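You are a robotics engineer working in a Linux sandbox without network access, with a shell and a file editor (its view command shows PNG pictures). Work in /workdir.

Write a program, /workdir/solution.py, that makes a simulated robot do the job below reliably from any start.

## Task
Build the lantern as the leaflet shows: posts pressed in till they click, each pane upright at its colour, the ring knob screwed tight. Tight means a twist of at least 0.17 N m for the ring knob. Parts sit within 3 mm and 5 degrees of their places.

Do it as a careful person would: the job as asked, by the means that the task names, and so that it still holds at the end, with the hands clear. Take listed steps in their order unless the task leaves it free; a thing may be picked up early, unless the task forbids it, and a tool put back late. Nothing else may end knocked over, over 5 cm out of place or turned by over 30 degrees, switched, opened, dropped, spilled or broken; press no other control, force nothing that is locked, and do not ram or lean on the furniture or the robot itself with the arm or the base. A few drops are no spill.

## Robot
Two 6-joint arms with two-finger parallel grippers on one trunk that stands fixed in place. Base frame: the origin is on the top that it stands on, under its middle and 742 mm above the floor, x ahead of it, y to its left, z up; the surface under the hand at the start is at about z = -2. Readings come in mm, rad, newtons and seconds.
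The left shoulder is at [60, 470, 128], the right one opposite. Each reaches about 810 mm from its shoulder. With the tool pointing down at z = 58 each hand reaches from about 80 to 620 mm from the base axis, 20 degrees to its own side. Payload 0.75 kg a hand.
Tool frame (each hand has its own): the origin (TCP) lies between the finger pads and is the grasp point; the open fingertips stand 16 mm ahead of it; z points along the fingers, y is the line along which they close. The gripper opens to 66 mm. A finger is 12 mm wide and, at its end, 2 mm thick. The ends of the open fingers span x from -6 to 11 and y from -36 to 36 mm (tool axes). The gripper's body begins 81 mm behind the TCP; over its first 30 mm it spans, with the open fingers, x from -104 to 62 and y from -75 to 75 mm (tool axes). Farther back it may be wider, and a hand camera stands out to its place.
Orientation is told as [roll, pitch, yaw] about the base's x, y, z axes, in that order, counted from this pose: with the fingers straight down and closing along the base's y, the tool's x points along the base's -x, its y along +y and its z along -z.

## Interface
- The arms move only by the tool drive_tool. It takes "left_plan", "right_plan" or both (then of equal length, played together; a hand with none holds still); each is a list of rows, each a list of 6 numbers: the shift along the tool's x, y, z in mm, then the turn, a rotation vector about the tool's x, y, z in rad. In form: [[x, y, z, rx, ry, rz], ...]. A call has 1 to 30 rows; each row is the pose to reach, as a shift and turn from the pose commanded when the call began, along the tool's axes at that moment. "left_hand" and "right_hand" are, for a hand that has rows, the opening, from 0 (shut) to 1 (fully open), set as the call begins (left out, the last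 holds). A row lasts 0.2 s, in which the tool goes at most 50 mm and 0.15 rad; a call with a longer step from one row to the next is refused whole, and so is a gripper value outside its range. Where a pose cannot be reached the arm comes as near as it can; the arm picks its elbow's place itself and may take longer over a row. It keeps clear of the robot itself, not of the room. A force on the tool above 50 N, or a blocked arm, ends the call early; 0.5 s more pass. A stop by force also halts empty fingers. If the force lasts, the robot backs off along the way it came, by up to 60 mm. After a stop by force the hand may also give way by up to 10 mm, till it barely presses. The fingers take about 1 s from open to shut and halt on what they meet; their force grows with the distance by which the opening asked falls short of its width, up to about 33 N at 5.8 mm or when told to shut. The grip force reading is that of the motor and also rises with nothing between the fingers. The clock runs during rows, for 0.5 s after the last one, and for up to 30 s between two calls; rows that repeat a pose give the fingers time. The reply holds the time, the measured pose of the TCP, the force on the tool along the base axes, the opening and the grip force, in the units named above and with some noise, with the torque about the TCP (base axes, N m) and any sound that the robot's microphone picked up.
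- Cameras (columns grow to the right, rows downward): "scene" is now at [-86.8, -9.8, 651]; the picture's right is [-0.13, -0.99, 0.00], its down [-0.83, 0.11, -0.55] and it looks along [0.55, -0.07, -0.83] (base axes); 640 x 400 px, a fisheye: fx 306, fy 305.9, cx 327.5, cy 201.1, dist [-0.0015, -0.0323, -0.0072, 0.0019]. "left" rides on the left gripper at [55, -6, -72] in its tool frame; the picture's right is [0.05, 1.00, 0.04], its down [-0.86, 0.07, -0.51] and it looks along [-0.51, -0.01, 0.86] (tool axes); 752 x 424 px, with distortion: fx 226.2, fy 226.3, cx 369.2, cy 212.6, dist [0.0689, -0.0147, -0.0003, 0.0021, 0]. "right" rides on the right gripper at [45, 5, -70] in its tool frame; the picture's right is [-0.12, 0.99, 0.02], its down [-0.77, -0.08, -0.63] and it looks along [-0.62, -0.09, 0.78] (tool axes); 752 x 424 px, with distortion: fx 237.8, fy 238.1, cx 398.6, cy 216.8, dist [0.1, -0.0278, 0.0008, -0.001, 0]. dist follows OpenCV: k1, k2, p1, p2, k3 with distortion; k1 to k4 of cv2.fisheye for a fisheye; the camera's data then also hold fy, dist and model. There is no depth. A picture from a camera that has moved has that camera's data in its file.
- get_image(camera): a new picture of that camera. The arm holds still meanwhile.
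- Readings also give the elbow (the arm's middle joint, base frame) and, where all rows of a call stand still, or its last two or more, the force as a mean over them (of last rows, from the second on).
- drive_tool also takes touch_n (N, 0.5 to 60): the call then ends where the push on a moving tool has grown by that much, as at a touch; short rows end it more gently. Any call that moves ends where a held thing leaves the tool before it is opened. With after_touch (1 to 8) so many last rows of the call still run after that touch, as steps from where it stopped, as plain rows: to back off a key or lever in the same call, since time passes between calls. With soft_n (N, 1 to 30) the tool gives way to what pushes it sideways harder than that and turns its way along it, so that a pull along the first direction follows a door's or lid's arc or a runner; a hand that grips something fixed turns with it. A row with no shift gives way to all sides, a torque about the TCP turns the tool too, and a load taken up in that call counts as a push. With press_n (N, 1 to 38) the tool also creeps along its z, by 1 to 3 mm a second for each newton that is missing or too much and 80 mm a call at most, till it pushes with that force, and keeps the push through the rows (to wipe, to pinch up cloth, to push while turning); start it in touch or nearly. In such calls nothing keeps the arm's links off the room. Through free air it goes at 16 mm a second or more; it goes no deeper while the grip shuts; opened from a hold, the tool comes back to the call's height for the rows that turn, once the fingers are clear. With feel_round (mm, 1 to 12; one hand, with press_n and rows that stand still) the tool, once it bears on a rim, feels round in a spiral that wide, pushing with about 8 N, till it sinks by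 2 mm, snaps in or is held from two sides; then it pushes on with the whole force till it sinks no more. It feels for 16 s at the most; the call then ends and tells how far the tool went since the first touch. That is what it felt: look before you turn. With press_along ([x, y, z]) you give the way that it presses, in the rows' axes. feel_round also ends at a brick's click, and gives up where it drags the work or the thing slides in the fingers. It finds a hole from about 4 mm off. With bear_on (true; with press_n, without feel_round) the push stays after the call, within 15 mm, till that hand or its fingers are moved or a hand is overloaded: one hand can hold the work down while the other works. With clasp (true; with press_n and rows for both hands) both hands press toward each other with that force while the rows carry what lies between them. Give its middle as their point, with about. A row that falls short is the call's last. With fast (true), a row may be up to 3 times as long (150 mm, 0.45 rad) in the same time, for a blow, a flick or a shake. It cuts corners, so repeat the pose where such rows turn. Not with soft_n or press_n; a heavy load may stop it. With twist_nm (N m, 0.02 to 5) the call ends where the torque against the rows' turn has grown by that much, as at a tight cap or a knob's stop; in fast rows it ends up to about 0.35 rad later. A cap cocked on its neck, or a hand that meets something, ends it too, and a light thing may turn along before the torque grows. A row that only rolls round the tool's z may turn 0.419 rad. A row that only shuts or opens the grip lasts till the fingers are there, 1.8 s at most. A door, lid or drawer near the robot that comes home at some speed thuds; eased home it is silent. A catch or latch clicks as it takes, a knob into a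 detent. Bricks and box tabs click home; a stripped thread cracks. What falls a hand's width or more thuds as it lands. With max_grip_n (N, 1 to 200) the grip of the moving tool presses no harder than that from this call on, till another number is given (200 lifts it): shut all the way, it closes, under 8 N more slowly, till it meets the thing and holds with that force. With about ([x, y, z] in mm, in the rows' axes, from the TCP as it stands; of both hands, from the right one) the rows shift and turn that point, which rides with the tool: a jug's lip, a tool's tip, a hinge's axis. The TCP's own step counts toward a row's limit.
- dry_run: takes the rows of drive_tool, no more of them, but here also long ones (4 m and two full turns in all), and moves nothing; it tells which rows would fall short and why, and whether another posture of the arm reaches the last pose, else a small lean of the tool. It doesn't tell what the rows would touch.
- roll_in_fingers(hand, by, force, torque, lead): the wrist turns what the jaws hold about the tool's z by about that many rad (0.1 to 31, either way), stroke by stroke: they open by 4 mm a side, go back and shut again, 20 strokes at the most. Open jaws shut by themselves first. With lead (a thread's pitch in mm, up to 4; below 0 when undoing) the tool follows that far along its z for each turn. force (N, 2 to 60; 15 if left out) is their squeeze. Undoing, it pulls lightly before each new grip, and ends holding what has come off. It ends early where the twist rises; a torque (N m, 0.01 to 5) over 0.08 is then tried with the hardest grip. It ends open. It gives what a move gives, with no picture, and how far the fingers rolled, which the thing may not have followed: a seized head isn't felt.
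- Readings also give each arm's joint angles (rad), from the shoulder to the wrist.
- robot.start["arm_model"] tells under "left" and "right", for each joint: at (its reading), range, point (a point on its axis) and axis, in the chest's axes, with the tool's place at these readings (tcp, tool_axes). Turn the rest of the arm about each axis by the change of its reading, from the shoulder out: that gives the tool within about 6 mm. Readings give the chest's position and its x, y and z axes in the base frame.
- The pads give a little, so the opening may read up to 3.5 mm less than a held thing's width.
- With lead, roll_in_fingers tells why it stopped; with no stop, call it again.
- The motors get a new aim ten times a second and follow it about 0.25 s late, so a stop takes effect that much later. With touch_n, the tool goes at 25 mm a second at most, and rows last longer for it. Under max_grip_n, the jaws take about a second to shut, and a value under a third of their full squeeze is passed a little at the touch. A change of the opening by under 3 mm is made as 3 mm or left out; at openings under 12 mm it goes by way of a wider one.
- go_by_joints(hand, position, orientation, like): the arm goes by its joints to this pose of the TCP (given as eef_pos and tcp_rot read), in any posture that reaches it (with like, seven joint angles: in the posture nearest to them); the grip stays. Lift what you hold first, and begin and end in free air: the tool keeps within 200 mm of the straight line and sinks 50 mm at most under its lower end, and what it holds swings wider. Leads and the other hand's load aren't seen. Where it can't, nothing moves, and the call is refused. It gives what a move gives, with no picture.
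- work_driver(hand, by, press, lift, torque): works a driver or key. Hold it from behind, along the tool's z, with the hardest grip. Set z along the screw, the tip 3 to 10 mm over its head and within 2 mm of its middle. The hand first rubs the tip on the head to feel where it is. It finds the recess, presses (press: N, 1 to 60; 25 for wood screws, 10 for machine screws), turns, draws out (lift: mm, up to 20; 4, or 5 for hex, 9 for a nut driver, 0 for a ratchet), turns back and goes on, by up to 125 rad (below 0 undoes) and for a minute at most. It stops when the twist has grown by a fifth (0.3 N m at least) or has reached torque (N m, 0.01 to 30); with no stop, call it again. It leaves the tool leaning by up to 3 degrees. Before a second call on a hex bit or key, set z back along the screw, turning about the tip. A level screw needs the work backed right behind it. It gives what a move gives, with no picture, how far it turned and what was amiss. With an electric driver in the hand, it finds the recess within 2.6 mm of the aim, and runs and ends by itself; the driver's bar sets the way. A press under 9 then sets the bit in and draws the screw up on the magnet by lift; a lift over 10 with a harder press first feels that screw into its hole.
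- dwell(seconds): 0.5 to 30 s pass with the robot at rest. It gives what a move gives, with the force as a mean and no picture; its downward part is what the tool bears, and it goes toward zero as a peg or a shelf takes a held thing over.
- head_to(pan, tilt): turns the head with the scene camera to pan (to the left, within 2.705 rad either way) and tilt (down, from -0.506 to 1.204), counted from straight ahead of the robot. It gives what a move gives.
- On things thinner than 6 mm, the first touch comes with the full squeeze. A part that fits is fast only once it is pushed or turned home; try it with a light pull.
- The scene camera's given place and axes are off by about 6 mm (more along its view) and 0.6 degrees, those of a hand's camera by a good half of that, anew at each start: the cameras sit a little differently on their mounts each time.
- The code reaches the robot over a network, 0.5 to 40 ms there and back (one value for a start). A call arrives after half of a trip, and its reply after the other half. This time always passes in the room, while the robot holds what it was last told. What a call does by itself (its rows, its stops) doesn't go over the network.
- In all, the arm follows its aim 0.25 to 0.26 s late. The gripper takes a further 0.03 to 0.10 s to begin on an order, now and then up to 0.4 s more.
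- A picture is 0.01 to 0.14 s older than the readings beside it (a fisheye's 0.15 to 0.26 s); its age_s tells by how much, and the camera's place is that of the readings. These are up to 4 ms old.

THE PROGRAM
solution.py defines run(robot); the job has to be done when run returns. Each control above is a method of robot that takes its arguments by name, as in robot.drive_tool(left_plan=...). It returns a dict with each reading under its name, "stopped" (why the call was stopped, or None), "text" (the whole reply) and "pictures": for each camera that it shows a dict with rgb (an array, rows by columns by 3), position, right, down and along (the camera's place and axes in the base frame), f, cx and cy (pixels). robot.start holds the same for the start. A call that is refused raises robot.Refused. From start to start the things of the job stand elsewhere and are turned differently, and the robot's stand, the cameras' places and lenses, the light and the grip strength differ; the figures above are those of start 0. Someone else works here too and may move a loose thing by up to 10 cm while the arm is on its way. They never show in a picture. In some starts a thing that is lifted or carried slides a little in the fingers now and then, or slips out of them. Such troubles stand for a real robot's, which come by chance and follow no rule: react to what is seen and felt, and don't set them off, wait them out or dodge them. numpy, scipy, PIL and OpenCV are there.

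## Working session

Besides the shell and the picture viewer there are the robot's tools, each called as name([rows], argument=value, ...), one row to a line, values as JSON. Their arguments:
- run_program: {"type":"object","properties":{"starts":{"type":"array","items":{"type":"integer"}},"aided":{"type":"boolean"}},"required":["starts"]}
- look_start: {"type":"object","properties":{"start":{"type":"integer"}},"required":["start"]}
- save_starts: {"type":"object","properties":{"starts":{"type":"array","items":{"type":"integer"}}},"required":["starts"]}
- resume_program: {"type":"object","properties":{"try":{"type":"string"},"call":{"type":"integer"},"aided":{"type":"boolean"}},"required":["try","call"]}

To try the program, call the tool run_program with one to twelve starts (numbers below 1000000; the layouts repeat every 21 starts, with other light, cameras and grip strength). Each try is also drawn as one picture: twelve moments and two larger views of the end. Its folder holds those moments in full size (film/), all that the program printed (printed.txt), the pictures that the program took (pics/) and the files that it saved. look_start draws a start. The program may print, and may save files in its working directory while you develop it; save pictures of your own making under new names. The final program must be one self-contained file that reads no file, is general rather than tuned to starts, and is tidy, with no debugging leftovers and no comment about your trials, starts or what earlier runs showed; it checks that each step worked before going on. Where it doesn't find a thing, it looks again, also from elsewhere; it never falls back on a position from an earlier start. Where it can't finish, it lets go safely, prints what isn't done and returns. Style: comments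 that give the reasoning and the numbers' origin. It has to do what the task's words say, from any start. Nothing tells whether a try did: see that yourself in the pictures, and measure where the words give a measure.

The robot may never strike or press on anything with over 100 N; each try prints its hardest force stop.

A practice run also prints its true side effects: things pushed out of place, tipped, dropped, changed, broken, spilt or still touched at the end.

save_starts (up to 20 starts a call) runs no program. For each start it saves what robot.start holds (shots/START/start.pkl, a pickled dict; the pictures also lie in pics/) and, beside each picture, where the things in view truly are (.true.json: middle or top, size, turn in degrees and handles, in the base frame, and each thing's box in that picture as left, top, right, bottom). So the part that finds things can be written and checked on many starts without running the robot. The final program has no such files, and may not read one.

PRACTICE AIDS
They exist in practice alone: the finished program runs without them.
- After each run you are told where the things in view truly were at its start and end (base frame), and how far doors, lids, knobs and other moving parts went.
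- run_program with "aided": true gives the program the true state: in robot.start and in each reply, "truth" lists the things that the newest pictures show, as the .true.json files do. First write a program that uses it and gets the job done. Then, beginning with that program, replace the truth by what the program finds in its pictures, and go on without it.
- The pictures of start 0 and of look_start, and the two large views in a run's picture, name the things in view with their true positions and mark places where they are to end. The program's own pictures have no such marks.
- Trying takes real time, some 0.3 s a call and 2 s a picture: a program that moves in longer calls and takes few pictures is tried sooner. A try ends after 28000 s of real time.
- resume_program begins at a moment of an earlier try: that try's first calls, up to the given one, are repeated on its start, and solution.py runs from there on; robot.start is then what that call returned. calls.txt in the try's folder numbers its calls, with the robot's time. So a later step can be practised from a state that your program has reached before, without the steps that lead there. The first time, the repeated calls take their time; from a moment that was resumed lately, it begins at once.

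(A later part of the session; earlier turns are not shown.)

```bash
cd /workdir && sed -n 2021,2467p solution.py
```

```text
        cameras = [camera for camera in (OTHER[hand], hand) if camera == hand or not self.parked(camera)]
        seen = self.look(cameras, self.guides(part) + [part])
        if part.parent == hand and (seen[-1] is False or not self.gripped(hand, part)):
            raise Trouble(f"the {part.name} is not seen in the hand")
        if seen[0] is False:
            raise Missing(self.base)
        return seen[-1]

    def bring(self, part):
        """Carries the part over its place."""
        world, hand, kind = self.world, part.parent, part.kind
        self.travel(hand, inverse(hand, self.tool_for(part, self.over(part, kind.rise * world.scale))))
        with contextlib.suppress(Missing):  # the part may hide nearly all of the lantern; the other camera will tell
            self.watch(part, hand)
            self.straight(hand, self.tool_for(part, self.over(part, (kind.engage + kind.guard + 12) * world.scale)))

    def post_lookout(self, part, earlier=0.0):
        """Has the other hand's camera watch the held part go in, from where it adds most to its views so far.

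        Returns the sharpness of all its views.
        """
        world, hand, kind = self.world, part.parent, part.kind
        focus = apply(self.over(part, kind.engage * world.scale), kind.keys.mean(axis=0) * world.scale)
        radius, things = 25 + 0.7 * norm(kind.keys[:, :2]).max(), self.guides(part) + [part]
        way = inverse(hand, self.tool_for(part, self.over(part, np.linspace(0, kind.rise + 30, 4))))
        taken = world.arm_balls(hand, links(hand, way), self.wide(part)).reshape(-1, 4)
        own = sharpness(world, things, focus, radius, hand, self.pictures[hand], world.tool(hand)[None])
        try:
            return earlier + self.view(OTHER[hand], things, focus, radius, own + earlier, taken)
        except Trouble as trouble:
            print("going on without another view:", trouble)
            return earlier

    def line_up(self, part, height):
        """Brings the part to a height over its place. While it is well out of line it stays higher, lest it catch."""
        hand, clear = part.parent, height + part.kind.guard + 6
        for attempt in range(5):
            self.watch(part, hand)
            off = self.misfit(part) - [0, 0, height]
            if attempt and norm(off * [1, 1, 0.4]).max() < 0.9:
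                return
            if norm(off).max() > 25 + part.kind.guard:
                self.straight(hand, self.tool_for(part, self.over(part, clear + 4)))
            else:
                target = self.over(part, clear if norm(off[:, :2]).max() > 3 else height)
                self.settle(hand, self.tool_for(part, target), self.in_tool(part, part.kind.keys))
        if norm(self.misfit(part) - [0, 0, height]).max() > 12:
            raise Trouble(f"the {part.name} does not get over its place")

    def sink(self, part, height):
        point = self.in_tool(part, part.kind.keys.mean(axis=0))
        self.nudge(part.parent, self.tool_for(part, self.over(part, height)), point, sinking=True)

    def enter(self, part, views):
        """Lines the part up 2 mm above the lantern and dips it, till it is seen to have gone in.

        The joints' friction may swallow some millimetres of a dip, so it goes deeper while the part stays
        in line. Should the part bear on a rim meanwhile, the soft arm presses with no more than some 10 N.
        """
        hand, engage = part.parent, part.kind.engage * self.world.scale
        for attempt in range(5):
            if attempt % 2:
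                views = self.post_lookout(part, views)
            self.line_up(part, engage + 2)
            for depth in (5, 8, 11):
                self.sink(part, engage - depth)
                self.watch(part, hand)
                if self.entered(part) or norm(self.misfit(part)[:, :2]).max() > 1.5:
                    break
            if part.kind is PANE and self.entered(part):
                # A pane that bears on one corner turns in the fingers, which shows only on a deeper dip.
                self.straight(hand, self.tool_for(part, self.over(part, self.height(part) - 9)), 2, touching=True)
                self.watch(part, hand)
            if self.entered(part, 7 if part.kind is PANE else 3):
                return
            clear = engage + part.kind.guard + 6 - self.misfit(part)[:, 2].min()
            self.straight(hand, shift(z=clear) @ self.world.tool(hand), touching=True)
        raise Trouble(f"the {part.name} does not go in")

    def lower(self, part):
        """Takes the part down to its rest, the last 10 mm by small steps that aim ever deeper if it lags."""
        aim = np.inf
        if self.height(part) > 20:
            self.straight(part.parent, self.tool_for(part, self.over(part, 10)), 7, touching=True)
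        while self.height(part) > 1.2 and aim > -3 and self.entered(part):
            aim = min(aim - 2.5, max(self.height(part) - 5.5, -1))
            self.sink(part, part.kind.rest + aim)

    def press_home(self, part):
        """Pushes a post ever harder till it clicks or slides in the fingers.

        Friction takes up some of each push, so that the last one reads just under the arm's limit of 50 N.
        """
        world, hand = self.world, part.parent
        for force in (20, 32, 42, 50, 57):
            if "snap" not in self.heard and self.entered(part):
                self.push(hand, force, self.in_tool(part, (0, 0, 0)))
        if self.height(part) < -3:  # so deep it cannot be: the hand has gone on without it
            in_hand = inv(world.tool(hand)) @ self.over(part, 0)
            world.put(part, hand, np.eye(4), 3 * IN_FINGERS, sized(in_hand, 1 / world.scale))
        return "snap" in self.heard

    def seated(self, part):
        """Whether the part is safely within the 3 mm and 5 degrees that are asked."""
        off, angle = self.misfit(part), gap(self.world.pose(part), self.over(part, 0))[1]
        return max(norm(off[:, :2].mean(axis=0)), self.height(part)) < 2.5 and angle < 4 * DEG

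    def put_in(self, part):
        hand = part.parent
        if not self.entered(part):
            self.bring(part)
            self.heard = ""
        views = self.post_lookout(part)
        if not self.entered(part):
            self.enter(part, views)
        self.lower(part)
        unclicked = part in self.posts and not self.press_home(part)
        self.watch(part, hand)
        # What the hand's side pull keeps from the last millimetres slides home once it is let go.
        height = max(self.height(part), 0)
        if height > 6 or not self.entered(part):
            raise Trouble(f"the {part.name} does not go all the way down")
        seat = part.home @ shift(z=part.kind.rest + height / 3)
        self.let_go(part, part.bed, seat, np.eye(4), doubt(0.5, 1 + height / 2, 0.7, 1))
        seen = self.watch(part, hand)
        if unclicked:
            part.kind = POST_BY_PIN
            raise Trouble(f"the {part.name} has not clicked")
        if seen and not self.seated(part):
            raise Trouble(f"the {part.name} has not stayed in its place")


# ----------------------------------------------------------------------------
# The job
# ----------------------------------------------------------------------------

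# Tight is 0.17 N m, and the reading also holds up to 0.08 N m of the wrist's friction. The aim is
# twice what is asked. Where the whole lantern spins before that, it is enough that the knob takes it along.
TIGHT_READING, AIMED_READING = 0.17 + 0.08, 2 * 0.17 + 0.08


class Job(Fitter):
    def __init__(self, robot):
        super().__init__(robot)
        self.doubted, self.site = [], None
        self.in_passing = False  # whether a part is held with a grip that is not meant for the lantern

    def persist(self, step, *arguments):
        """Does a step. After a trouble it frees the hands and goes on from how things stand then."""
        for attempt in range(7):
            try:
                if attempt:
                    self.recover(give_back=attempt % 3 == 0 or self.in_passing)
                    self.in_passing = False
                return step(*arguments)
            except Trouble as trouble:
                print("trying again:", trouble)
                if isinstance(trouble, Missing):
                    self.doubted.append(trouble.thing)
                last = trouble
        raise last

    def check_hold(self, hand):
        """If the part has left the hand, it is where it fell straight down to, or has to be searched for."""
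        world, part = self.world, self.world.held(hand)
        if part is None or self.gripped(hand, part) and self.look([hand], [part])[0] is not False:
            return
        if self.gripped(hand, part) and world.openings[hand] > 1.5:
            return
        print("the", part.name, "has slipped out of the hand")
        last_seen = place_of(world.pose(part))
        for parent, seat, lie in [part.origin] + [(part.bed, part.home, np.eye(4))] * (part.bed is not None):
            world.put(part, parent, seat, doubt(1, 1, 1, 3), lie)
            if norm((place_of(world.pose(part)) - last_seen)[:2]) < 8:
                return
        part.parent, part.known = None, False

    def rise_clear(self, part, count=1000):
        """Takes the held part's foot straight up till it is clear of the work. At the end of the reach, it leans."""
        world, hand, foot = self.world, part.parent, shift(*place_of(self.world.pose(part)))
        leans = RANDOM.normal(0, 0.2, (count, 3)) * RANDOM.uniform(-0.2, 1, (count, 1)).clip(0)
        heights = RANDOM.uniform(15, 200, count)
        tools = foot @ from_six(np.c_[np.outer(heights, UP), leans]) @ inv(foot) @ world.tool(hand)
        merit = 100 * np.minimum(Space(world, hand).room(tools), 5) - heights - 1000 * norm(leans)
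        self.straight(hand, tools[np.argmax(merit)], 7, touching=True)

    def recover(self, give_back):
        """Takes both hands clear of the work; if told to, a held part is put back to be taken afresh."""
        world = self.world
        for hand in SIDE:
            self.check_hold(hand)
            part = world.held(hand)
            if part is self.base:
                self.leave_base()
            elif part and self.entered(part):
                if give_back:
                    seat = part.home @ shift(z=self.misfit(part)[0, 2])
                    self.let_go(part, part.bed, seat, np.eye(4), doubt(1, 3, 1.5, 2))
            elif part and Space(world, hand).room(world.tool(hand)) < 5:
                self.rise_clear(part)
            elif not part and Space(world, hand).room(world.tool(hand)) < 12:
                self.withdraw(hand)
        for hand in sorted(SIDE, key=lambda hand: world.held(hand) is not None):
            if not world.held(hand):
                self.park(hand)
            elif give_back:
                self.set_down(world.held(hand), *world.held(hand).origin)

    def look_round(self):
        """What has been missed twice is searched for anew, whatever the head makes of it."""
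        doubted = {thing for thing in self.doubted if self.doubted.count(thing) > 1}
        self.doubted = [thing for thing in self.doubted if thing not in doubted]
        self.glance(doubted)

    def inspect(self, thing):
        """Makes sure of a thing that only the head has seen so far."""
        if self.doubted:
            self.look_round()
        hand = min(SIDE, key=lambda hand: gap(SHOULDER[hand], self.world.pose(thing))[0])
        self.approach(hand, thing, place_of(self.world.pose(thing)), 80)

    def stop_over(self, part, move, seat):
        print("moving the", part.name, "to a handier place")
        self.pick(part, move)
        self.in_passing = True
        self.lift(part)
        self.set_down(part, None, seat, part.kind.lies[0] @ move.spin)
        self.in_passing = False

    def base_seat(self):
        now = self.world.pose(self.base)
        return standing(now[0, 3], now[1, 3], 0, yaw_of(now))

    def leave_base(self):
        self.let_go(self.base, None, self.base_seat(), np.eye(4), doubt(3, 0.15, 0.15, 8))

    def slide_base(self, path):
        """Slides the base along the path by its empty candle ring."""
        world, before = self.world, self.base_seat()
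        print("sliding the base within reach")
        on_way = self.eases(self.base, shift(z=world.table) @ path[3::4], LIFT, world.whole(self.base))
        # The fingers had best close along the way: dragged across it, the ring may slip out between them.
        along = abs((before @ BASE.grips)[:, :3, 1] @ unit(place_of(path[-1] - before)))
        move = self.move(self.base, on_way.min(axis=1, keepdims=True) * (0.3 + 0.7 * along))
        self.pick(self.base, move)
        if gap(before, self.base_seat())[0] > 8:
            raise Trouble("the base is not where its path begins")
        goal = shift(z=world.pose(self.base)[2, 3]) @ path[-1]
        self.straight(move.hand, self.tool_for(self.base, goal), 8, touching=True)
        # The table's friction holds the soft arm back, so it is then aimed nearly that much farther.
        lag = to_six(inv(self.base_seat()) @ path[-1])
        if 5 < norm(lag[:3]) + 100 * norm(lag[3:]) < 60:
            self.straight(move.hand, self.tool_for(self.base, goal @ from_six(0.8 * lag)), 8, touching=True)
        self.leave_base()
        self.confirm(move.hand, self.base)

    def make_room(self):
        """Brings the base to where the arms reach every place on the lantern, and checks that from where it ends up."""
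        if any(self.world.held(hand) for hand in SIDE):
            self.recover(give_back=True)
        for _ in range(4):
            self.look_round()
            path, in_way = self.building_site()
            if path is None:
                break
            for part in sorted(in_way, key=lambda part: -norm(part.shape.corners[:, :2]).max()):
                _, move, seat = self.stopover(part, path)
                if move is None:
                    raise Trouble(f"there is no free place for the {part.name}")
                self.stop_over(part, move, seat)
                self.look_round()
            self.slide_base(path)
        self.share_out_sockets()
        self.site = self.base_seat()

    def fit(self, part):
        held = part.parent in SIDE
        if not held or self.doubted and not self.entered(part):
            self.look_round()
        moved, turned = gap(self.site, self.base_seat())
        shifted = moved + 100 * turned > (30 if held else 12)
        if shifted and self.candle.parent is not self.base and not self.entered(part):
            self.make_room()
        if part.parent not in SIDE:
            move = self.move(part, self.fitting(part))
            if move.score < 2 and part.parent is None:
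                score, first, seat = self.stopover(part, [self.base_seat()])
                if score > max(move.score + 1, 0.1):
                    self.stop_over(part, first, seat)
                    move = self.move(part, self.fitting(part))
            self.pick(part, move)
            if part.origin[0] is not part.bed:
                part.home = part.home @ part.kind.fits[move.goal] @ move.spin
            if not self.entered(part):
                self.lift(part)
        self.put_in(part)

    def ring_pose(self, hand):
        """The upright tool on the knob's ring, with the wrist rolled as far back as a stroke begins."""
        knob = self.world.pose(self.knob)
        tools = self.on_ring(standing(*place_of(knob), yaw_of(knob) + np.array([0, np.pi])))
        return tools[np.argmin(abs(SIDE[hand] * inverse(hand, tools)[:, 5] + 0.25))]

    def see_knob(self, hand):
        world = self.world
        world.loosen(self.knob.states, doubt(0.05, 0.6, 0.2, 4))
        if not all(self.look([hand], [self.base, self.knob])):
            raise Trouble("the ring knob is not seen on the roof")

    def see_spin(self, hand, most):
        """Looks how far the lantern has spun along with the knob, which has turned by that angle."""
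        world, heading = self.world, yaw_of(self.world.pose(self.knob))
        self.base.seat = self.base.seat @ turn(z=most / 3)
        world.loosen(self.base.states, doubt(2, 0, 0, abs(most) / 3 / DEG))
        self.look([hand], [self.base])
        self.knob.lie = turn(z=heading - yaw_of(world.pose(self.knob))) @ self.knob.lie

    def roll(self, hand, angles, **options):
        """Rolls the wrist, and the knob with it. Returns whether it got to the end."""
        before = yaw_of(self.world.tool(hand) @ FINGERS_DOWN)
        whole = self.send(hand, self.aim[hand] @ turn(z=angles), **options)
        self.knob.lie = turn(z=yaw_of(self.world.tool(hand) @ FINGERS_DOWN) - before) @ self.knob.lie
        return whole

    def tighten(self, hand):
        """Turns on by small steps, bearing down harder lest the lantern spin. Returns whether the knob got tight."""
        twists = [0.0]
        self.regain_aim(hand)
        for step in range(22):
            if step in (0, 10):
                self.push(hand, 15 + 1.5 * step)
            # Against a hard stop the reading grows by some 5 N m for each rad that is commanded.
            angles = np.clip((AIMED_READING - twists[-1]) / 5, 0.025, 0.06) * np.array([0.5, 1, 1])
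            if SIDE[hand] * self.world.joints[hand][5] > STROKE + 0.6 or not self.roll(hand, angles):
                return False
            twists.append(self.reading[hand + "_wrist_torque"][2])
            if twists[-1] >= AIMED_READING:
                break
        twist = twists[-1] if twists[-1] >= AIMED_READING else np.median(twists[-7:])
        print(f"the ring knob took a twist of {twist:.2f} N m, as the wrist reads it")
        return twist >= TIGHT_READING

    def roof_offset(self, hand):
        """How far the roof is off the base's axis, as the hand's camera finds it from two places."""
        world, views, parts = self.world, 0.0, self.posts + [self.frame, self.roof]
        things = [self.base] + parts
        for part in parts:
            part.built = False
            world.loosen(part.states, doubt(0.1, 0.1, 0.7, 0.5) if part in self.posts else doubt(1.5, 0.2, 0.1, 1.5))
        try:
            for _ in range(2):
                views = views + self.view(hand, things, apply(world.pose(self.base), [0, 0, 100]), 200, views)
                if not self.look([hand], things)[-1]:
                    raise Trouble("the roof is not seen from the side")
        finally:
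            for part in parts:
                part.built = True
        return (place_of(world.pose(self.roof)) - place_of(world.on(self.base, self.frame.home @ self.roof.home)))[:2]

    def centre_roof(self, hand):
        """Has the hand on the ring even out the play of posts, frame and roof.

        Screwing takes that play up to one side, nearly 3 mm in all.
        """
        try:
            self.push(hand, 0)  # this lets off what is left of the twist
            for attempt in range(3):
                off = self.roof_offset(OTHER[hand])
                print(f"the roof is {norm(off):.1f} mm off the base's axis")
                if norm(off) < 1.2 or attempt == 2:
                    return
                self.settle(hand, shift(*-np.clip(off, -3, 3)) @ self.world.tool(hand), within=0.4, tries=3)
        except Trouble as trouble:
            print("leaving the roof where its play has it:", trouble)

    def screw(self):
        """Turns the knob by half turns, its ring in the slot between the shut fingers, till it is tight."""
        world, knob = self.world, self.knob
        for hand in SIDE:
            self.park(hand)
        hand, opening = self.screwing()[1], 58 * world.scale
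        self.travel(hand, inverse(hand, way_out(Space(world, hand, opening), self.ring_pose(hand))), opening)
        self.see_knob(hand)
        self.straight(hand, shift(z=3) @ self.ring_pose(hand))
        self.see_knob(hand)
        stops, top = 0, self.height(knob)
        for _ in range(20):  # the thread takes about twelve strokes
            # By the joints, since in a line a half turn could go either way round.
            back = Space(world, hand).between(world.posture(hand), inverse(hand, self.ring_pose(hand)), 20)
            self.follow(hand, forward(hand, back[1:]))
            self.settle(hand, self.ring_pose(hand), tries=4)
            self.grip(hand, 0)
            try:
                if self.height(knob) > top - 0.7:  # a light push, till the thread is seen to have taken
                    self.push(hand, 5)
                angle, tight = STROKE - SIDE[hand] * world.joints[hand][5], False
                if not self.roll(hand, np.linspace(0, angle, int(angle / 0.12) + 2)[1:], twist_nm=0.1):
                    heading, stops = yaw_of(world.pose(knob)), stops + 1
                    tight = self.tighten(hand)
                    self.push(hand, 0)
                    self.see_spin(hand, wrap(yaw_of(world.pose(knob)) - heading))
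                if tight:
                    self.centre_roof(hand)
            finally:
                self.push(hand, 0)
                self.grip(hand, opening)
            self.see_knob(hand)
            if tight and self.misfit(knob)[0, 2] < 2.5:
                return self.withdraw(hand)
            if stops == 3:
                break
        raise Trouble("the ring knob does not get tight on its seat")

    def leave(self):
        """Puts back what is still held, and takes the hands clear."""
        for _ in range(3):
            try:
                return self.recover(give_back=True)
            except Trouble as trouble:
                print("while letting go:", trouble)

    def build(self):
        fitted, tight = [], False
        try:
            self.persist(self.survey)
            for thing in self.world.known():
                if thing.scaled and thing.parent is None and not thing.seen_close:
                    self.persist(self.inspect, thing)
            self.persist(self.name_panes)
            self.persist(self.make_room)
            for part in self.steps():
                self.persist(self.fit, part)
                part.built, self.doubted = part is not self.knob, []
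                fitted.append(part)
            self.persist(self.screw)
            tight = True
        except Trouble as trouble:
            print("giving up:", trouble)
        self.leave()
        undone = [f"fitting the {part.name}" for part in self.steps() if part not in fitted]
        if not tight:
            undone.append("screwing the knob tight")
        print("NOT DONE: " + ", ".join(undone) if undone else "The lantern is built.")


def run(robot):
    Job(robot).build()
```

run_program(starts=[141,142,143,144,145,146,147,148,149,150,151,152])

```text
start 141: the program ran to its end; ended at 1543 s after 875 calls; force stops 0; side effects: none; picture: runs/035_start141/film.png
truly, at the start (base frame, mm): lantern base middle [288.0, -34.0, 17.0], turned -108.0 degrees; lantern candle middle [401.0, -94.0, 34.0], turned -122.0 degrees; green pane middle [323.0, -256.0, 81.0], turned 9.0 degrees; yellow pane middle [316.0, -213.0, 81.0], turned 9.0 degrees; blue pane middle [331.0, -300.0, 81.0], turned 9.0 degrees; red pane middle [338.0, -344.0, 81.0], turned 9.0 degrees; top frame middle [154.0, 136.0, 7.0], turned 174.0 degrees; copper roof middle [405.0, -454.0, 40.0], turned -78.0 degrees; corner post middle [374.0, 269.0, 95.0], turned 93.0 degrees; corner post middle [376.0, 222.0, 95.0], turned 93.0 degrees; corner post middle [378.0, 176.0, 95.0], turned -179.0 degrees; corner post middle [380.0, 130.0, 95.0], turned 93.0 degrees; ring knob middle [286.0, 95.0, 9.0], turned -121.0 degrees; post holder middle [377.0, 199.0, 12.0], turned -87.0 degrees; lantern leaflet middle [584.0, -30.0, 141.0], turned -83.0 degrees; pane holder middle [327.0, -280.0, 15.0], turned -81.0 degrees
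truly, at the end (base frame, mm): lantern base middle [236.0, -86.0, 17.0], turned -97.0 degrees; green pane middle [295.0, -93.0, 96.0], turned -97.0 degrees; yellow pane middle [178.0, -78.0, 96.0], turned 83.0 degrees; blue pane middle [244.0, -27.0, 96.0], turned -7.0 degrees; top frame middle [236.0, -85.0, 178.0], turned -97.0 degrees; copper roof middle [237.0, -85.0, 217.0], turned -8.0 degrees; corner post middle [288.0, -152.0, 95.0], turned 84.0 degrees; corner post middle [171.0, -137.0, 95.0], turned 81.0 degrees; corner post middle [302.0, -34.0, 95.0], turned -96.0 degrees; corner post middle [185.0, -20.0, 95.0], turned -97.0 degrees; ring knob middle [237.0, -85.0, 273.0], turned -94.0 degrees; pane holder middle [327.0, -280.0, 15.0], turned -81.0 degrees
sliding the base within reach
looking from elsewhere: no free way for the right arm
trying again: the blue pane does not get over its place
the ring knob took a twist of 0.48 N m, as the wrist reads it
the roof is 2.4 mm off the base's axis
the roof is 1.2 mm off the base's axis
the roof is 0.2 mm off the base's axis
The lantern is built.

start 142: the program ran to its end; ended at 1400 s after 769 calls; force stops 0; side effects: none; picture: runs/035_start142/film.png
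truly, at the start (base frame, mm): lantern base middle [204.0, -47.0, 11.0], turned 81.0 degrees; lantern candle middle [421.0, -60.0, 29.0], turned 69.0 degrees; green pane middle [404.0, -242.0, 75.0], turned -53.0 degrees; yellow pane middle [298.0, -321.0, 75.0], turned -53.0 degrees; blue pane middle [369.0, -268.0, 75.0], turned -53.0 degrees; red pane middle [333.0, -295.0, 75.0], turned -53.0 degrees; top frame middle [410.0, 352.0, 1.0], turned 2.0 degrees; copper roof middle [280.0, -595.0, 34.0], turned 55.0 degrees; corner post middle [480.0, 164.0, 90.0], turned 76.0 degrees; corner post middle [468.0, 120.0, 90.0], turned 72.0 degrees; corner post middle [457.0, 75.0, 90.0], turned -95.0 degrees; corner post middle [446.0, 30.0, 90.0], turned -21.0 degrees; ring knob middle [332.0, 59.0, 4.0], turned 55.0 degrees; post holder middle [463.0, 97.0, 6.0], turned -104.0 degrees; pane holder middle [350.0, -283.0, 9.0], turned -143.0 degrees; lantern leaflet middle [627.0, -114.0, 133.0], turned -92.0 degrees
truly, at the end (base frame, mm): lantern base middle [250.0, -91.0, 11.0], turned 81.0 degrees; green pane middle [192.0, -81.0, 91.0], turned -99.0 degrees; red pane middle [260.0, -33.0, 91.0], turned -9.0 degrees; top frame middle [250.0, -91.0, 172.0], turned -100.0 degrees; copper roof middle [251.0, -90.0, 211.0], turned -10.0 degrees; corner post middle [202.0, -23.0, 90.0], turned 81.0 degrees; corner post middle [318.0, -42.0, 90.0], turned 81.0 degrees; corner post middle [183.0, -139.0, 90.0], turned -100.0 degrees; corner post middle [299.0, -158.0, 90.0], turned -12.0 degrees; ring knob middle [251.0, -90.0, 267.0], turned 40.0 degrees; pane holder middle [349.0, -283.0, 9.0], turned -143.0 degrees
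sliding the base within reach
trying again: the base has been moved
moving the ring knob to a handier place
the ring knob took a twist of 0.52 N m, as the wrist reads it
the roof is 3.1 mm off the base's axis
the roof is 0.2 mm off the base's axis
The lantern is built.

start 143: the program ran to its end; ended at 1488 s after 771 calls; force stops 0; side effects: none; picture: runs/035_start143/film.png
truly, at the start (base frame, mm): lantern base middle [241.0, -53.0, 7.0], turned -178.0 degrees; lantern candle middle [194.0, 57.0, 24.0], turned 10.0 degrees; green pane middle [297.0, -269.0, 68.0], turned 23.0 degrees; yellow pane middle [281.0, -230.0, 68.0], turned 23.0 degrees; blue pane middle [312.0, -305.0, 68.0], turned 23.0 degrees; red pane middle [328.0, -344.0, 68.0], turned 23.0 degrees; top frame middle [304.0, 303.0, -2.0], turned -154.0 degrees; copper roof middle [300.0, -558.0, 29.0], turned -52.0 degrees; corner post middle [469.0, 238.0, 82.0], turned 75.0 degrees; corner post middle [458.0, 196.0, 82.0], turned 75.0 degrees; corner post middle [446.0, 153.0, 82.0], turned -14.0 degrees; corner post middle [435.0, 110.0, 82.0], turned 75.0 degrees; ring knob middle [316.0, 109.0, 0.0], turned -171.0 degrees; post holder middle [452.0, 174.0, 3.0], turned -105.0 degrees; pane holder middle [304.0, -287.0, 5.0], turned -67.0 degrees; lantern leaflet middle [621.0, -105.0, 134.0], turned -95.0 degrees
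truly, at the end (base frame, mm): lantern base middle [241.0, -51.0, 7.0], turned -179.0 degrees; green pane middle [242.0, -107.0, 83.0], turned 1.0 degrees; yellow pane middle [240.0, 6.0, 83.0], turned 1.0 degrees; blue pane middle [297.0, -50.0, 83.0], turned 91.0 degrees; red pane middle [184.0, -52.0, 83.0], turned 91.0 degrees; top frame middle [241.0, -51.0, 161.0], turned -180.0 degrees; copper roof middle [241.0, -51.0, 198.0], turned -90.0 degrees; corner post middle [183.0, 5.0, 83.0], turned -179.0 degrees; corner post middle [296.0, 7.0, 83.0], turned 1.0 degrees; corner post middle [186.0, -108.0, 83.0], turned 1.0 degrees; corner post middle [298.0, -106.0, 83.0], turned 91.0 degrees; ring knob middle [241.0, -51.0, 252.0], turned -111.0 degrees; pane holder middle [305.0, -289.0, 5.0], turned -67.0 degrees
moving the candle to a handier place
trying again: the candle has been moved
moving the candle to a handier place
trying again: the yellow pane does not go all the way down
trying again: the ring knob is not seen on the roof
the ring knob took a twist of 0.49 N m, as the wrist reads it
the roof is 1.7 mm off the base's axis
the roof is 0.7 mm off the base's axis
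The lantern is built.

start 144: the program ran to its end; ended at 1539 s after 870 calls; force stops 0; side effects: none; picture: runs/035_start144/film.png
truly, at the start (base frame, mm): lantern base middle [288.0, -58.0, 16.0], turned 173.0 degrees; lantern candle middle [180.0, -251.0, 35.0], turned 38.0 degrees; green pane middle [405.0, -287.0, 86.0], turned -1.0 degrees; yellow pane middle [405.0, -335.0, 86.0], turned -1.0 degrees; blue pane middle [406.0, -238.0, 86.0], turned -1.0 degrees; red pane middle [404.0, -384.0, 86.0], turned -1.0 degrees; top frame middle [387.0, 332.0, 5.0], turned -168.0 degrees; copper roof middle [266.0, -560.0, 41.0], turned -125.0 degrees; corner post middle [508.0, 166.0, 103.0], turned 69.0 degrees; corner post middle [493.0, 117.0, 103.0], turned 161.0 degrees; corner post middle [479.0, 68.0, 103.0], turned 71.0 degrees; corner post middle [465.0, 19.0, 103.0], turned -116.0 degrees; ring knob middle [206.0, 109.0, 8.0], turned -36.0 degrees; post holder middle [486.0, 93.0, 11.0], turned -106.0 degrees; lantern leaflet middle [629.0, -113.0, 124.0], turned -96.0 degrees; pane holder middle [405.0, -313.0, 14.0], turned -91.0 degrees
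truly, at the end (base frame, mm): lantern base middle [190.0, -116.0, 16.0], turned 173.0 degrees; green pane middle [182.0, -180.0, 104.0], turned -7.0 degrees; yellow pane middle [198.0, -52.0, 104.0], turned -7.0 degrees; blue pane middle [254.0, -124.0, 104.0], turned -97.0 degrees; red pane middle [125.0, -108.0, 104.0], turned 83.0 degrees; top frame middle [189.0, -116.0, 194.0], turned 172.0 degrees; copper roof middle [189.0, -115.0, 236.0], turned -98.0 degrees; corner post middle [134.0, -44.0, 103.0], turned 173.0 degrees; corner post middle [262.0, -60.0, 103.0], turned -97.0 degrees; corner post middle [117.0, -172.0, 103.0], turned -7.0 degrees; ring knob middle [189.0, -115.0, 298.0], turned 180.0 degrees; pane holder middle [405.0, -313.0, 14.0], turned -91.0 degrees
sliding the base within reach
the ring knob took a twist of 0.47 N m, as the wrist reads it
the roof is 1.6 mm off the base's axis
the roof is 0.4 mm off the base's axis
The lantern is built.

start 145: the program ran to its end; ended at 1501 s after 805 calls; force stops 0; side effects: none; picture: runs/035_start145/film.png
truly, at the start (base frame, mm): lantern base middle [241.0, 11.0, 9.0], turned -154.0 degrees; lantern candle middle [239.0, 136.0, 26.0], turned 20.0 degrees; green pane middle [231.0, -336.0, 71.0], turned 166.0 degrees; yellow pane middle [251.0, -254.0, 71.0], turned -14.0 degrees; blue pane middle [260.0, -216.0, 71.0], turned -14.0 degrees; red pane middle [240.0, -298.0, 71.0], turned 166.0 degrees; top frame middle [234.0, 413.0, 0.0], turned -11.0 degrees; copper roof middle [8.0, -246.0, 32.0], turned -65.0 degrees; corner post middle [435.0, 246.0, 85.0], turned -107.0 degrees; corner post middle [424.0, 203.0, 85.0], turned 75.0 degrees; corner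 post middle [412.0, 161.0, 85.0], turned 75.0 degrees; corner post middle [400.0, 118.0, 85.0], turned 68.0 degrees; ring knob middle [159.0, 184.0, 2.0], turned 60.0 degrees; lantern leaflet middle [531.0, -49.0, 129.0], turned -101.0 degrees; post holder middle [418.0, 182.0, 5.0], turned -105.0 degrees; pane holder middle [245.0, -276.0, 8.0], turned -104.0 degrees
truly, at the end (base frame, mm): lantern base middle [204.0, -47.0, 9.0], turned -163.0 degrees; green pane middle [220.0, -100.0, 86.0], turned 17.0 degrees; yellow pane middle [187.0, 7.0, 86.0], turned 17.0 degrees; red pane middle [150.0, -64.0, 86.0], turned -73.0 degrees; top frame middle [204.0, -47.0, 164.0], turned 16.0 degrees; copper roof middle [203.0, -47.0, 201.0], turned -75.0 degrees; corner post middle [241.0, 23.0, 85.0], turned -163.0 degrees; corner post middle [133.0, -10.0, 85.0], turned -163.0 degrees; corner post middle [274.0, -84.0, 85.0], turned 107.0 degrees; corner post middle [166.0, -117.0, 85.0], turned 106.0 degrees; ring knob middle [203.0, -47.0, 255.0], turned -33.0 degrees; pane holder middle [245.0, -276.0, 8.0], turned -104.0 degrees
sliding the base within reach
looking from elsewhere: no free way for the right arm
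going on without another view: the right camera has nowhere to look from
the ring knob took a twist of 0.49 N m, as the wrist reads it
the roof is 0.3 mm off the base's axis
The lantern is built.

start 146: the program ran to its end; ended at 1400 s after 745 calls; force stops 0; side effects: none; picture: runs/035_start146/film.png
truly, at the start (base frame, mm): lantern base middle [204.0, -25.0, 12.0], turned -54.0 degrees; lantern candle middle [193.0, 116.0, 28.0], turned -66.0 degrees; green pane middle [169.0, -181.0, 72.0], turned -26.0 degrees; yellow pane middle [149.0, -222.0, 72.0], turned -26.0 degrees; blue pane middle [115.0, -294.0, 72.0], turned 154.0 degrees; red pane middle [131.0, -259.0, 72.0], turned 154.0 degrees; top frame middle [431.0, 326.0, 2.0], turned 175.0 degrees; copper roof middle [-141.0, -257.0, 33.0], turned 167.0 degrees; corner post middle [437.0, 151.0, 86.0], turned -47.0 degrees; corner post middle [406.0, 120.0, 86.0], turned 46.0 degrees; corner post middle [376.0, 88.0, 86.0], turned -36.0 degrees; corner post middle [346.0, 57.0, 86.0], turned 139.0 degrees; ring knob middle [102.0, 166.0, 4.0], turned -17.0 degrees; lantern leaflet middle [394.0, -167.0, 120.0], turned -120.0 degrees; post holder middle [391.0, 104.0, 7.0], turned -134.0 degrees; pane holder middle [141.0, -239.0, 10.0], turned -116.0 degrees
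truly, at the end (base frame, mm): lantern base middle [207.0, -43.0, 12.0], turned -55.0 degrees; green pane middle [253.0, -11.0, 86.0], turned -55.0 degrees; yellow pane middle [161.0, -75.0, 86.0], turned 125.0 degrees; blue pane middle [175.0, 2.0, 86.0], turned -145.0 degrees; red pane middle [239.0, -88.0, 86.0], turned 35.0 degrees; top frame middle [207.0, -43.0, 163.0], turned 125.0 degrees; copper roof middle [207.0, -44.0, 200.0], turned -57.0 degrees; corner post middle [220.0, 34.0, 86.0], turned -54.0 degrees; corner post middle [129.0, -30.0, 86.0], turned 125.0 degrees; corner post middle [284.0, -56.0, 86.0], turned 36.0 degrees; corner post middle [194.0, -121.0, 86.0], turned -145.0 degrees; ring knob middle [207.0, -44.0, 253.0], turned -148.0 degrees; lantern leaflet middle [394.0, -167.0, 120.0], turned -120.0 degrees
sliding the base within reach
going on without another view: the right camera has nowhere to look from
the ring knob took a twist of 0.45 N m, as the wrist reads it
the roof is 0.3 mm off the base's axis
The lantern is built.

start 147: the program ran to its end; ended at 1479 s after 838 calls; force stops 0; side effects: none; picture: runs/035_start147/film.png
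truly, at the start (base frame, mm): lantern base middle [220.0, -166.0, 14.0], turned 169.0 degrees; lantern candle middle [339.0, 56.0, 30.0], turned 126.0 degrees; green pane middle [426.0, -14.0, 74.0], turned 9.0 degrees; yellow pane middle [432.0, -55.0, 74.0], turned 9.0 degrees; blue pane middle [439.0, -96.0, 74.0], turned 9.0 degrees; red pane middle [446.0, -137.0, 74.0], turned 9.0 degrees; top frame middle [251.0, 409.0, 4.0], turned 43.0 degrees; copper roof middle [370.0, -455.0, 35.0], turned -18.0 degrees; corner post middle [418.0, 310.0, 88.0], turned 83.0 degrees; corner post middle [413.0, 266.0, 88.0], turned -107.0 degrees; corner post middle [407.0, 223.0, 88.0], turned 83.0 degrees; corner post middle [402.0, 180.0, 88.0], turned 172.0 degrees; ring knob middle [233.0, 157.0, 7.0], turned -30.0 degrees; pane holder middle [436.0, -77.0, 12.0], turned -81.0 degrees; post holder middle [410.0, 245.0, 9.0], turned -97.0 degrees; lantern leaflet middle [622.0, -1.0, 137.0], turned -86.0 degrees
truly, at the end (base frame, mm): lantern base middle [227.0, -157.0, 14.0], turned 150.0 degrees; yellow pane middle [254.0, -109.0, 89.0], turned -30.0 degrees; blue pane middle [275.0, -184.0, 89.0], turned 60.0 degrees; red pane middle [179.0, -129.0, 89.0], turned 60.0 degrees; top frame middle [227.0, -157.0, 166.0], turned 149.0 degrees; copper roof middle [227.0, -157.0, 202.0], turned 148.0 degrees; corner post middle [206.0, -81.0, 88.0], turned 150.0 degrees; corner post middle [303.0, -136.0, 88.0], turned -120.0 degrees; corner post middle [151.0, -177.0, 88.0], turned 59.0 degrees; corner post middle [247.0, -233.0, 88.0], turned 58.0 degrees; ring knob middle [227.0, -157.0, 255.0], turned -31.0 degrees; post holder middle [410.0, 245.0, 9.0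], turned -97.0 degrees
looking from elsewhere: no free way for the right arm
moving the candle to a handier place
trying again: the candle is not where it was
looking for the candle
moving the candle to a handier place
the ring knob took a twist of 0.46 N m, as the wrist reads it
the roof is 0.5 mm off the base's axis
The lantern is built.

start 148: the program ran to its end; ended at 1470 s after 818 calls; force stops 0; side effects: none; picture: runs/035_start148/film.png
truly, at the start (base frame, mm): lantern base middle [217.0, -113.0, 14.0], turned -72.0 degrees; lantern candle middle [495.0, 283.0, 32.0], turned -132.0 degrees; green pane middle [431.0, -217.0, 80.0], turned 8.0 degrees; yellow pane middle [437.0, -263.0, 80.0], turned 8.0 degrees; blue pane middle [418.0, -126.0, 80.0], turned 8.0 degrees; red pane middle [424.0, -171.0, 80.0], turned 8.0 degrees; top frame middle [165.0, 279.0, 3.0], turned 104.0 degrees; copper roof middle [467.0, -458.0, 38.0], turned 110.0 degrees; corner post middle [385.0, 167.0, 95.0], turned 175.0 degrees; corner post middle [386.0, 119.0, 95.0], turned 91.0 degrees; corner post middle [387.0, 71.0, 95.0], turned -90.0 degrees; corner post middle [388.0, 23.0, 95.0], turned 91.0 degrees; ring knob middle [206.0, 63.0, 6.0], turned -66.0 degrees; pane holder middle [428.0, -196.0, 11.0], turned -82.0 degrees; post holder middle [387.0, 95.0, 8.0], turned -89.0 degrees; lantern leaflet middle [610.0, -18.0, 124.0], turned -89.0 degrees
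truly, at the end (base frame, mm): lantern base middle [217.0, -111.0, 14.0], turned -72.0 degrees; green pane middle [275.0, -91.0, 96.0], turned 108.0 degrees; yellow pane middle [158.0, -130.0, 96.0], turned -72.0 degrees; blue pane middle [197.0, -52.0, 96.0], turned -162.0 degrees; red pane middle [236.0, -169.0, 96.0], turned 18.0 degrees; top frame middle [217.0, -110.0, 182.0], turned -162.0 degrees; copper roof middle [217.0, -110.0, 222.0], turned -163.0 degrees; corner post middle [178.0, -188.0, 96.0], turned -162.0 degrees; corner post middle [294.0, -150.0, 96.0], turned 109.0 degrees; corner post middle [139.0, -71.0, 96.0], turned -72.0 degrees; corner post middle [256.0, -33.0, 96.0], turned 109.0 degrees; ring knob middle [217.0, -110.0, 281.0], turned 39.0 degrees
trying again: the ring knob is not where it was
moving the candle to a handier place
the ring knob took a twist of 0.51 N m, as the wrist reads it
the roof is 1.6 mm off the base's axis
the roof is 0.5 mm off the base's axis
The lantern is built.

start 149: the program ran to its end; ended at 1518 s after 771 calls; force stops 0; side effects: none; picture: runs/035_start149/film.png
truly, at the start (base frame, mm): lantern base middle [214.0, -148.0, 13.0], turned 175.0 degrees; lantern candle middle [176.0, 11.0, 31.0], turned -14.0 degrees; green pane middle [415.0, -259.0, 77.0], turned 162.0 degrees; yellow pane middle [428.0, -220.0, 77.0], turned 162.0 degrees; blue pane middle [401.0, -301.0, 77.0], turned -18.0 degrees; red pane middle [387.0, -343.0, 77.0], turned -18.0 degrees; top frame middle [177.0, 181.0, 3.0], turned 177.0 degrees; copper roof middle [418.0, -541.0, 36.0], turned 0.0 degrees; corner post middle [443.0, 207.0, 92.0], turned 98.0 degrees; corner post middle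 [450.0, 161.0, 92.0], turned 98.0 degrees; corner post middle [457.0, 115.0, 92.0], turned 178.0 degrees; corner post middle [463.0, 69.0, 92.0], turned 9.0 degrees; ring knob middle [436.0, -50.0, 5.0], turned 90.0 degrees; pane holder middle [407.0, -282.0, 11.0], turned -108.0 degrees; folded red t-shirt middle [277.0, 751.0, 25.0], turned -95.0 degrees; folded grey t-shirt middle [284.0, 753.0, 5.0], turned -97.0 degrees
truly, at the end (base frame, mm): lantern base middle [214.0, -145.0, 13.0], turned 175.0 degrees; yellow pane middle [219.0, -85.0, 93.0], turned 176.0 degrees; blue pane middle [273.0, -149.0, 93.0], turned -94.0 degrees; red pane middle [154.0, -140.0, 93.0], turned -95.0 degrees; top frame middle [214.0, -145.0, 176.0], turned 84.0 degrees; copper roof middle [214.0, -145.0, 215.0], turned -97.0 degrees; corner post middle [268.0, -209.0, 92.0], turned 84.0 degrees; corner post middle [150.0, -199.0, 92.0], turned 85.0 degrees; corner post middle [278.0, -90.0, 92.0], turned 174.0 degrees; corner post middle [159.0, -81.0, 92.0], turned -5.0 degrees; ring knob middle [214.0, -145.0, 272.0], turned 144.0 degrees; pane holder middle [407.0, -282.0, 11.0], turned -108.0 degrees
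trying again: the ring knob has been moved
looking from elsewhere: no free way for the right arm
looking from elsewhere: no free way for the right arm
looking from elsewhere: no free way for the right arm
looking from elsewhere: no free way for the right arm
moving the ring knob to a handier place
the ring knob took a twist of 0.43 N m, as the wrist reads it
the roof is 0.1 mm off the base's axis
The lantern is built.

start 150: the program ran to its end; ended at 1471 s after 759 calls; force stops 0; side effects: none; picture: runs/035_start150/film.png
truly, at the start (base frame, mm): lantern base middle [211.0, -162.0, 11.0], turned -72.0 degrees; lantern candle middle [211.0, 55.0, 29.0], turned 5.0 degrees; green pane middle [426.0, -147.0, 78.0], turned 9.0 degrees; yellow pane middle [448.0, -285.0, 78.0], turned 9.0 degrees; blue pane middle [440.0, -239.0, 78.0], turned 9.0 degrees; red pane middle [433.0, -193.0, 78.0], turned 9.0 degrees; top frame middle [113.0, 255.0, 0.0], turned 107.0 degrees; copper roof middle [453.0, -465.0, 35.0], turned 90.0 degrees; corner post middle [420.0, 292.0, 93.0], turned 83.0 degrees; corner post middle [414.0, 244.0, 93.0], turned 83.0 degrees; corner post middle [408.0, 196.0, 93.0], turned 83.0 degrees; corner post middle [402.0, 147.0, 93.0], turned 83.0 degrees; ring knob middle [315.0, 210.0, 3.0], turned 12.0 degrees; post holder middle [411.0, 220.0, 5.0], turned -97.0 degrees; pane holder middle [437.0, -218.0, 8.0], turned -81.0 degrees; lantern leaflet middle [628.0, 51.0, 135.0], turned -80.0 degrees
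truly, at the end (base frame, mm): lantern base middle [190.0, -164.0, 11.0], turned -62.0 degrees; yellow pane middle [136.0, -192.0, 94.0], turned -62.0 degrees; blue pane middle [162.0, -109.0, 94.0], turned -152.0 degrees; top frame middle [190.0, -163.0, 180.0], turned -152.0 degrees; copper roof middle [190.0, -163.0, 221.0], turned -153.0 degrees; corner post middle [216.0, -80.0, 93.0], turned 118.0 degrees; corner post middle [106.0, -138.0, 93.0], turned 118.0 degrees; corner post middle [274.0, -189.0, 93.0], turned 118.0 degrees; corner post middle [165.0, -248.0, 93.0], turned 28.0 degrees; ring knob middle [190.0, -163.0, 281.0], turned 66.0 degrees
sliding the base within reach
looking from elsewhere: no free way for the right arm
looking from elsewhere: no free way for the right arm
the ring knob took a twist of 0.45 N m, as the wrist reads it
the roof is 1.0 mm off the base's axis
The lantern is built.

start 151: the program ran to its end; ended at 1414 s after 793 calls; force stops 0; side effects: none; picture: runs/035_start151/film.png
truly, at the start (base frame, mm): lantern base middle [247.0, -42.0, 15.0], turned 0.0 degrees; lantern candle middle [237.0, 91.0, 34.0], turned 95.0 degrees; green pane middle [288.0, -191.0, 82.0], turned 17.0 degrees; yellow pane middle [301.0, -235.0, 82.0], turned 17.0 degrees; blue pane middle [315.0, -279.0, 82.0], turned 17.0 degrees; red pane middle [328.0, -323.0, 82.0], turned 17.0 degrees; top frame middle [213.0, 301.0, 5.0], turned -91.0 degrees; copper roof middle [271.0, -479.0, 39.0], turned -178.0 degrees; corner post middle [437.0, 101.0, 97.0], turned 89.0 degrees; corner post middle [436.0, 53.0, 97.0], turned 7.0 degrees; corner post middle [435.0, 4.0, 97.0], turned 96.0 degrees; corner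 post middle [434.0, -44.0, 97.0], turned 89.0 degrees; ring knob middle [318.0, 118.0, 7.0], turned 16.0 degrees; post holder middle [435.0, 28.0, 10.0], turned -91.0 degrees; pane holder middle [309.0, -259.0, 13.0], turned -73.0 degrees; lantern leaflet middle [604.0, -186.0, 135.0], turned -92.0 degrees
truly, at the end (base frame, mm): lantern base middle [189.0, -85.0, 15.0], turned 1.0 degrees; green pane middle [188.0, -23.0, 98.0], turned 1.0 degrees; blue pane middle [128.0, -85.0, 98.0], turned 91.0 degrees; red pane middle [251.0, -84.0, 98.0], turned 91.0 degrees; top frame middle [190.0, -85.0, 184.0], turned -180.0 degrees; copper roof middle [190.0, -85.0, 224.0], turned 90.0 degrees; corner post middle [127.0, -24.0, 98.0], turned -179.0 degrees; corner post middle [250.0, -23.0, 98.0], turned 90.0 degrees; corner post middle [129.0, -148.0, 98.0], turned 91.0 degrees; corner post middle [252.0, -146.0, 98.0], turned 1.0 degrees; ring knob middle [190.0, -85.0, 283.0], turned -62.0 degrees; pane holder middle [309.0, -259.0, 13.0], turned -73.0 degrees
sliding the base within reach
moving the candle to a handier place
the ring knob took a twist of 0.48 N m, as the wrist reads it
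the roof is 1.5 mm off the base's axis
the roof is 0.6 mm off the base's axis
The lantern is built.

start 152: the program ran to its end; ended at 1466 s after 867 calls; force stops 0; side effects: none; picture: runs/035_start152/film.png
truly, at the start (base frame, mm): lantern base middle [201.0, -107.0, 9.0], turned -177.0 degrees; lantern candle middle [304.0, 47.0, 26.0], turned 134.0 degrees; green pane middle [376.0, -233.0, 70.0], turned -2.0 degrees; yellow pane middle [374.0, -275.0, 70.0], turned -2.0 degrees; blue pane middle [373.0, -317.0, 70.0], turned -2.0 degrees; red pane middle [371.0, -359.0, 70.0], turned -2.0 degrees; top frame middle [270.0, 265.0, 0.0], turned 9.0 degrees; copper roof middle [339.0, -587.0, 31.0], turned -21.0 degrees; corner post middle [397.0, 125.0, 84.0], turned -170.0 degrees; corner post middle [400.0, 81.0, 84.0], turned 93.0 degrees; corner post middle [402.0, 36.0, 84.0], turned 93.0 degrees; corner post middle [404.0, -8.0, 84.0], turned 93.0 degrees; ring knob middle [231.0, 79.0, 2.0], turned -86.0 degrees; post holder middle [401.0, 59.0, 5.0], turned -87.0 degrees; lantern leaflet middle [560.0, -125.0, 123.0], turned -93.0 degrees; pane holder middle [373.0, -298.0, 7.0], turned -92.0 degrees
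truly, at the end (base frame, mm): lantern base middle [204.0, -106.0, 9.0], turned -178.0 degrees; yellow pane middle [202.0, -50.0, 85.0], turned 2.0 degrees; blue pane middle [260.0, -104.0, 85.0], turned -88.0 degrees; red pane middle [147.0, -107.0, 85.0], turned 92.0 degrees; top frame middle [204.0, -106.0, 164.0], turned 91.0 degrees; copper roof middle [204.0, -106.0, 201.0], turned 89.0 degrees; corner post middle [262.0, -161.0, 85.0], turned -178.0 degrees; corner post middle [149.0, -164.0, 85.0], turned 91.0 degrees; corner post middle [258.0, -48.0, 85.0], turned 92.0 degrees; corner post middle [146.0, -51.0, 85.0], turned 2.0 degrees; ring knob middle [204.0, -106.0, 255.0], turned -62.0 degrees; pane holder middle [373.0, -299.0, 7.0], turned -92.0 degrees
trying again: the left arm was stopped: stopped in row 25 (left hand): the held thing left the tool; the commanded pose is now the measured one
the top frame has slipped out of the hand
the ring knob took a twist of 0.45 N m, as the wrist reads it
the roof is 0.9 mm off the base's axis
The lantern is built.
```

```bash
cd /workdir/dev && cat sum.sh && ./sum.sh 035 200; ls ../runs/035_start141 ../runs/035_start141/film | head -50
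```

```text
#!/bin/bash
# sum.sh RUNPREFIX [width]: one line for each start (notes.txt of a debug build, else printed.txt)
for d in /workdir/runs/$1_*; do echo -n "${d##*start}: "; (if [ -f $d/notes.txt ]; then grep '^>>' $d/notes.txt | cut -c4-; grep -A30 '^  #[0-9]* Traceback' $d/notes.txt | tail -3; else cat $d/printed.txt; fi) | sed 's/trying again: /!/; s/.*the ring knob took a twist of \(....\).*/twist \1/; s/.*sliding the base.*/slide/; s/.*moving the \(.*\) to a handier.*/mv \1/; s/.*the roof is \(...\) mm.*/off \1/; s/.*looking from elsewhere: no free way for the \(.\).*/nfw-\1/; s/.*The lantern is built./BUILT/' | tr '\n' ';' | cut -c1-${2:-420}; echo; done | grep .
141: slide;nfw-r;!the blue pane does not get over its place;twist 0.48;off 2.4;off 1.2;off 0.2;BUILT;
142: slide;!the base has been moved;mv ring knob;twist 0.52;off 3.1;off 0.2;BUILT;
143: mv candle;!the candle has been moved;mv candle;!the yellow pane does not go all the way down;!the ring knob is not seen on the roof;twist 0.49;off 1.7;off 0.7;BUILT;
144: slide;twist 0.47;off 1.6;off 0.4;BUILT;
145: slide;nfw-r;going on without another view: the right camera has nowhere to look from;twist 0.49;off 0.3;BUILT;
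146: slide;going on without another view: the right camera has nowhere to look from;twist 0.45;off 0.3;BUILT;
147: nfw-r;mv candle;!the candle is not where it was;looking for the candle;mv candle;twist 0.46;off 0.5;BUILT;
148: !the ring knob is not where it was;mv candle;twist 0.51;off 1.6;off 0.5;BUILT;
149: !the ring knob has been moved;nfw-r;nfw-r;nfw-r;nfw-r;mv ring knob;twist 0.43;off 0.1;BUILT;
150: slide;nfw-r;nfw-r;twist 0.45;off 1.0;BUILT;
151: slide;mv candle;twist 0.48;off 1.5;off 0.6;BUILT;
152: !the left arm was stopped: stopped in row 25 (left hand): the held thing left the tool; the commanded pose is now the measured one;the top frame has slipped out of the hand;twist 0.45;off 0.9;BUILT;
../runs/035_start141:
calls.txt
film
film.png
pics
printed.txt
solution.py

../runs/035_start141/film:
00_0s.png
01_53s.png
02_124s.png
03_213s.png
04_326s.png
05_483s.png
06_617s.png
07_799s.png
08_951s.png
09_1102s.png
10_1295s.png
11_1543s.png
```

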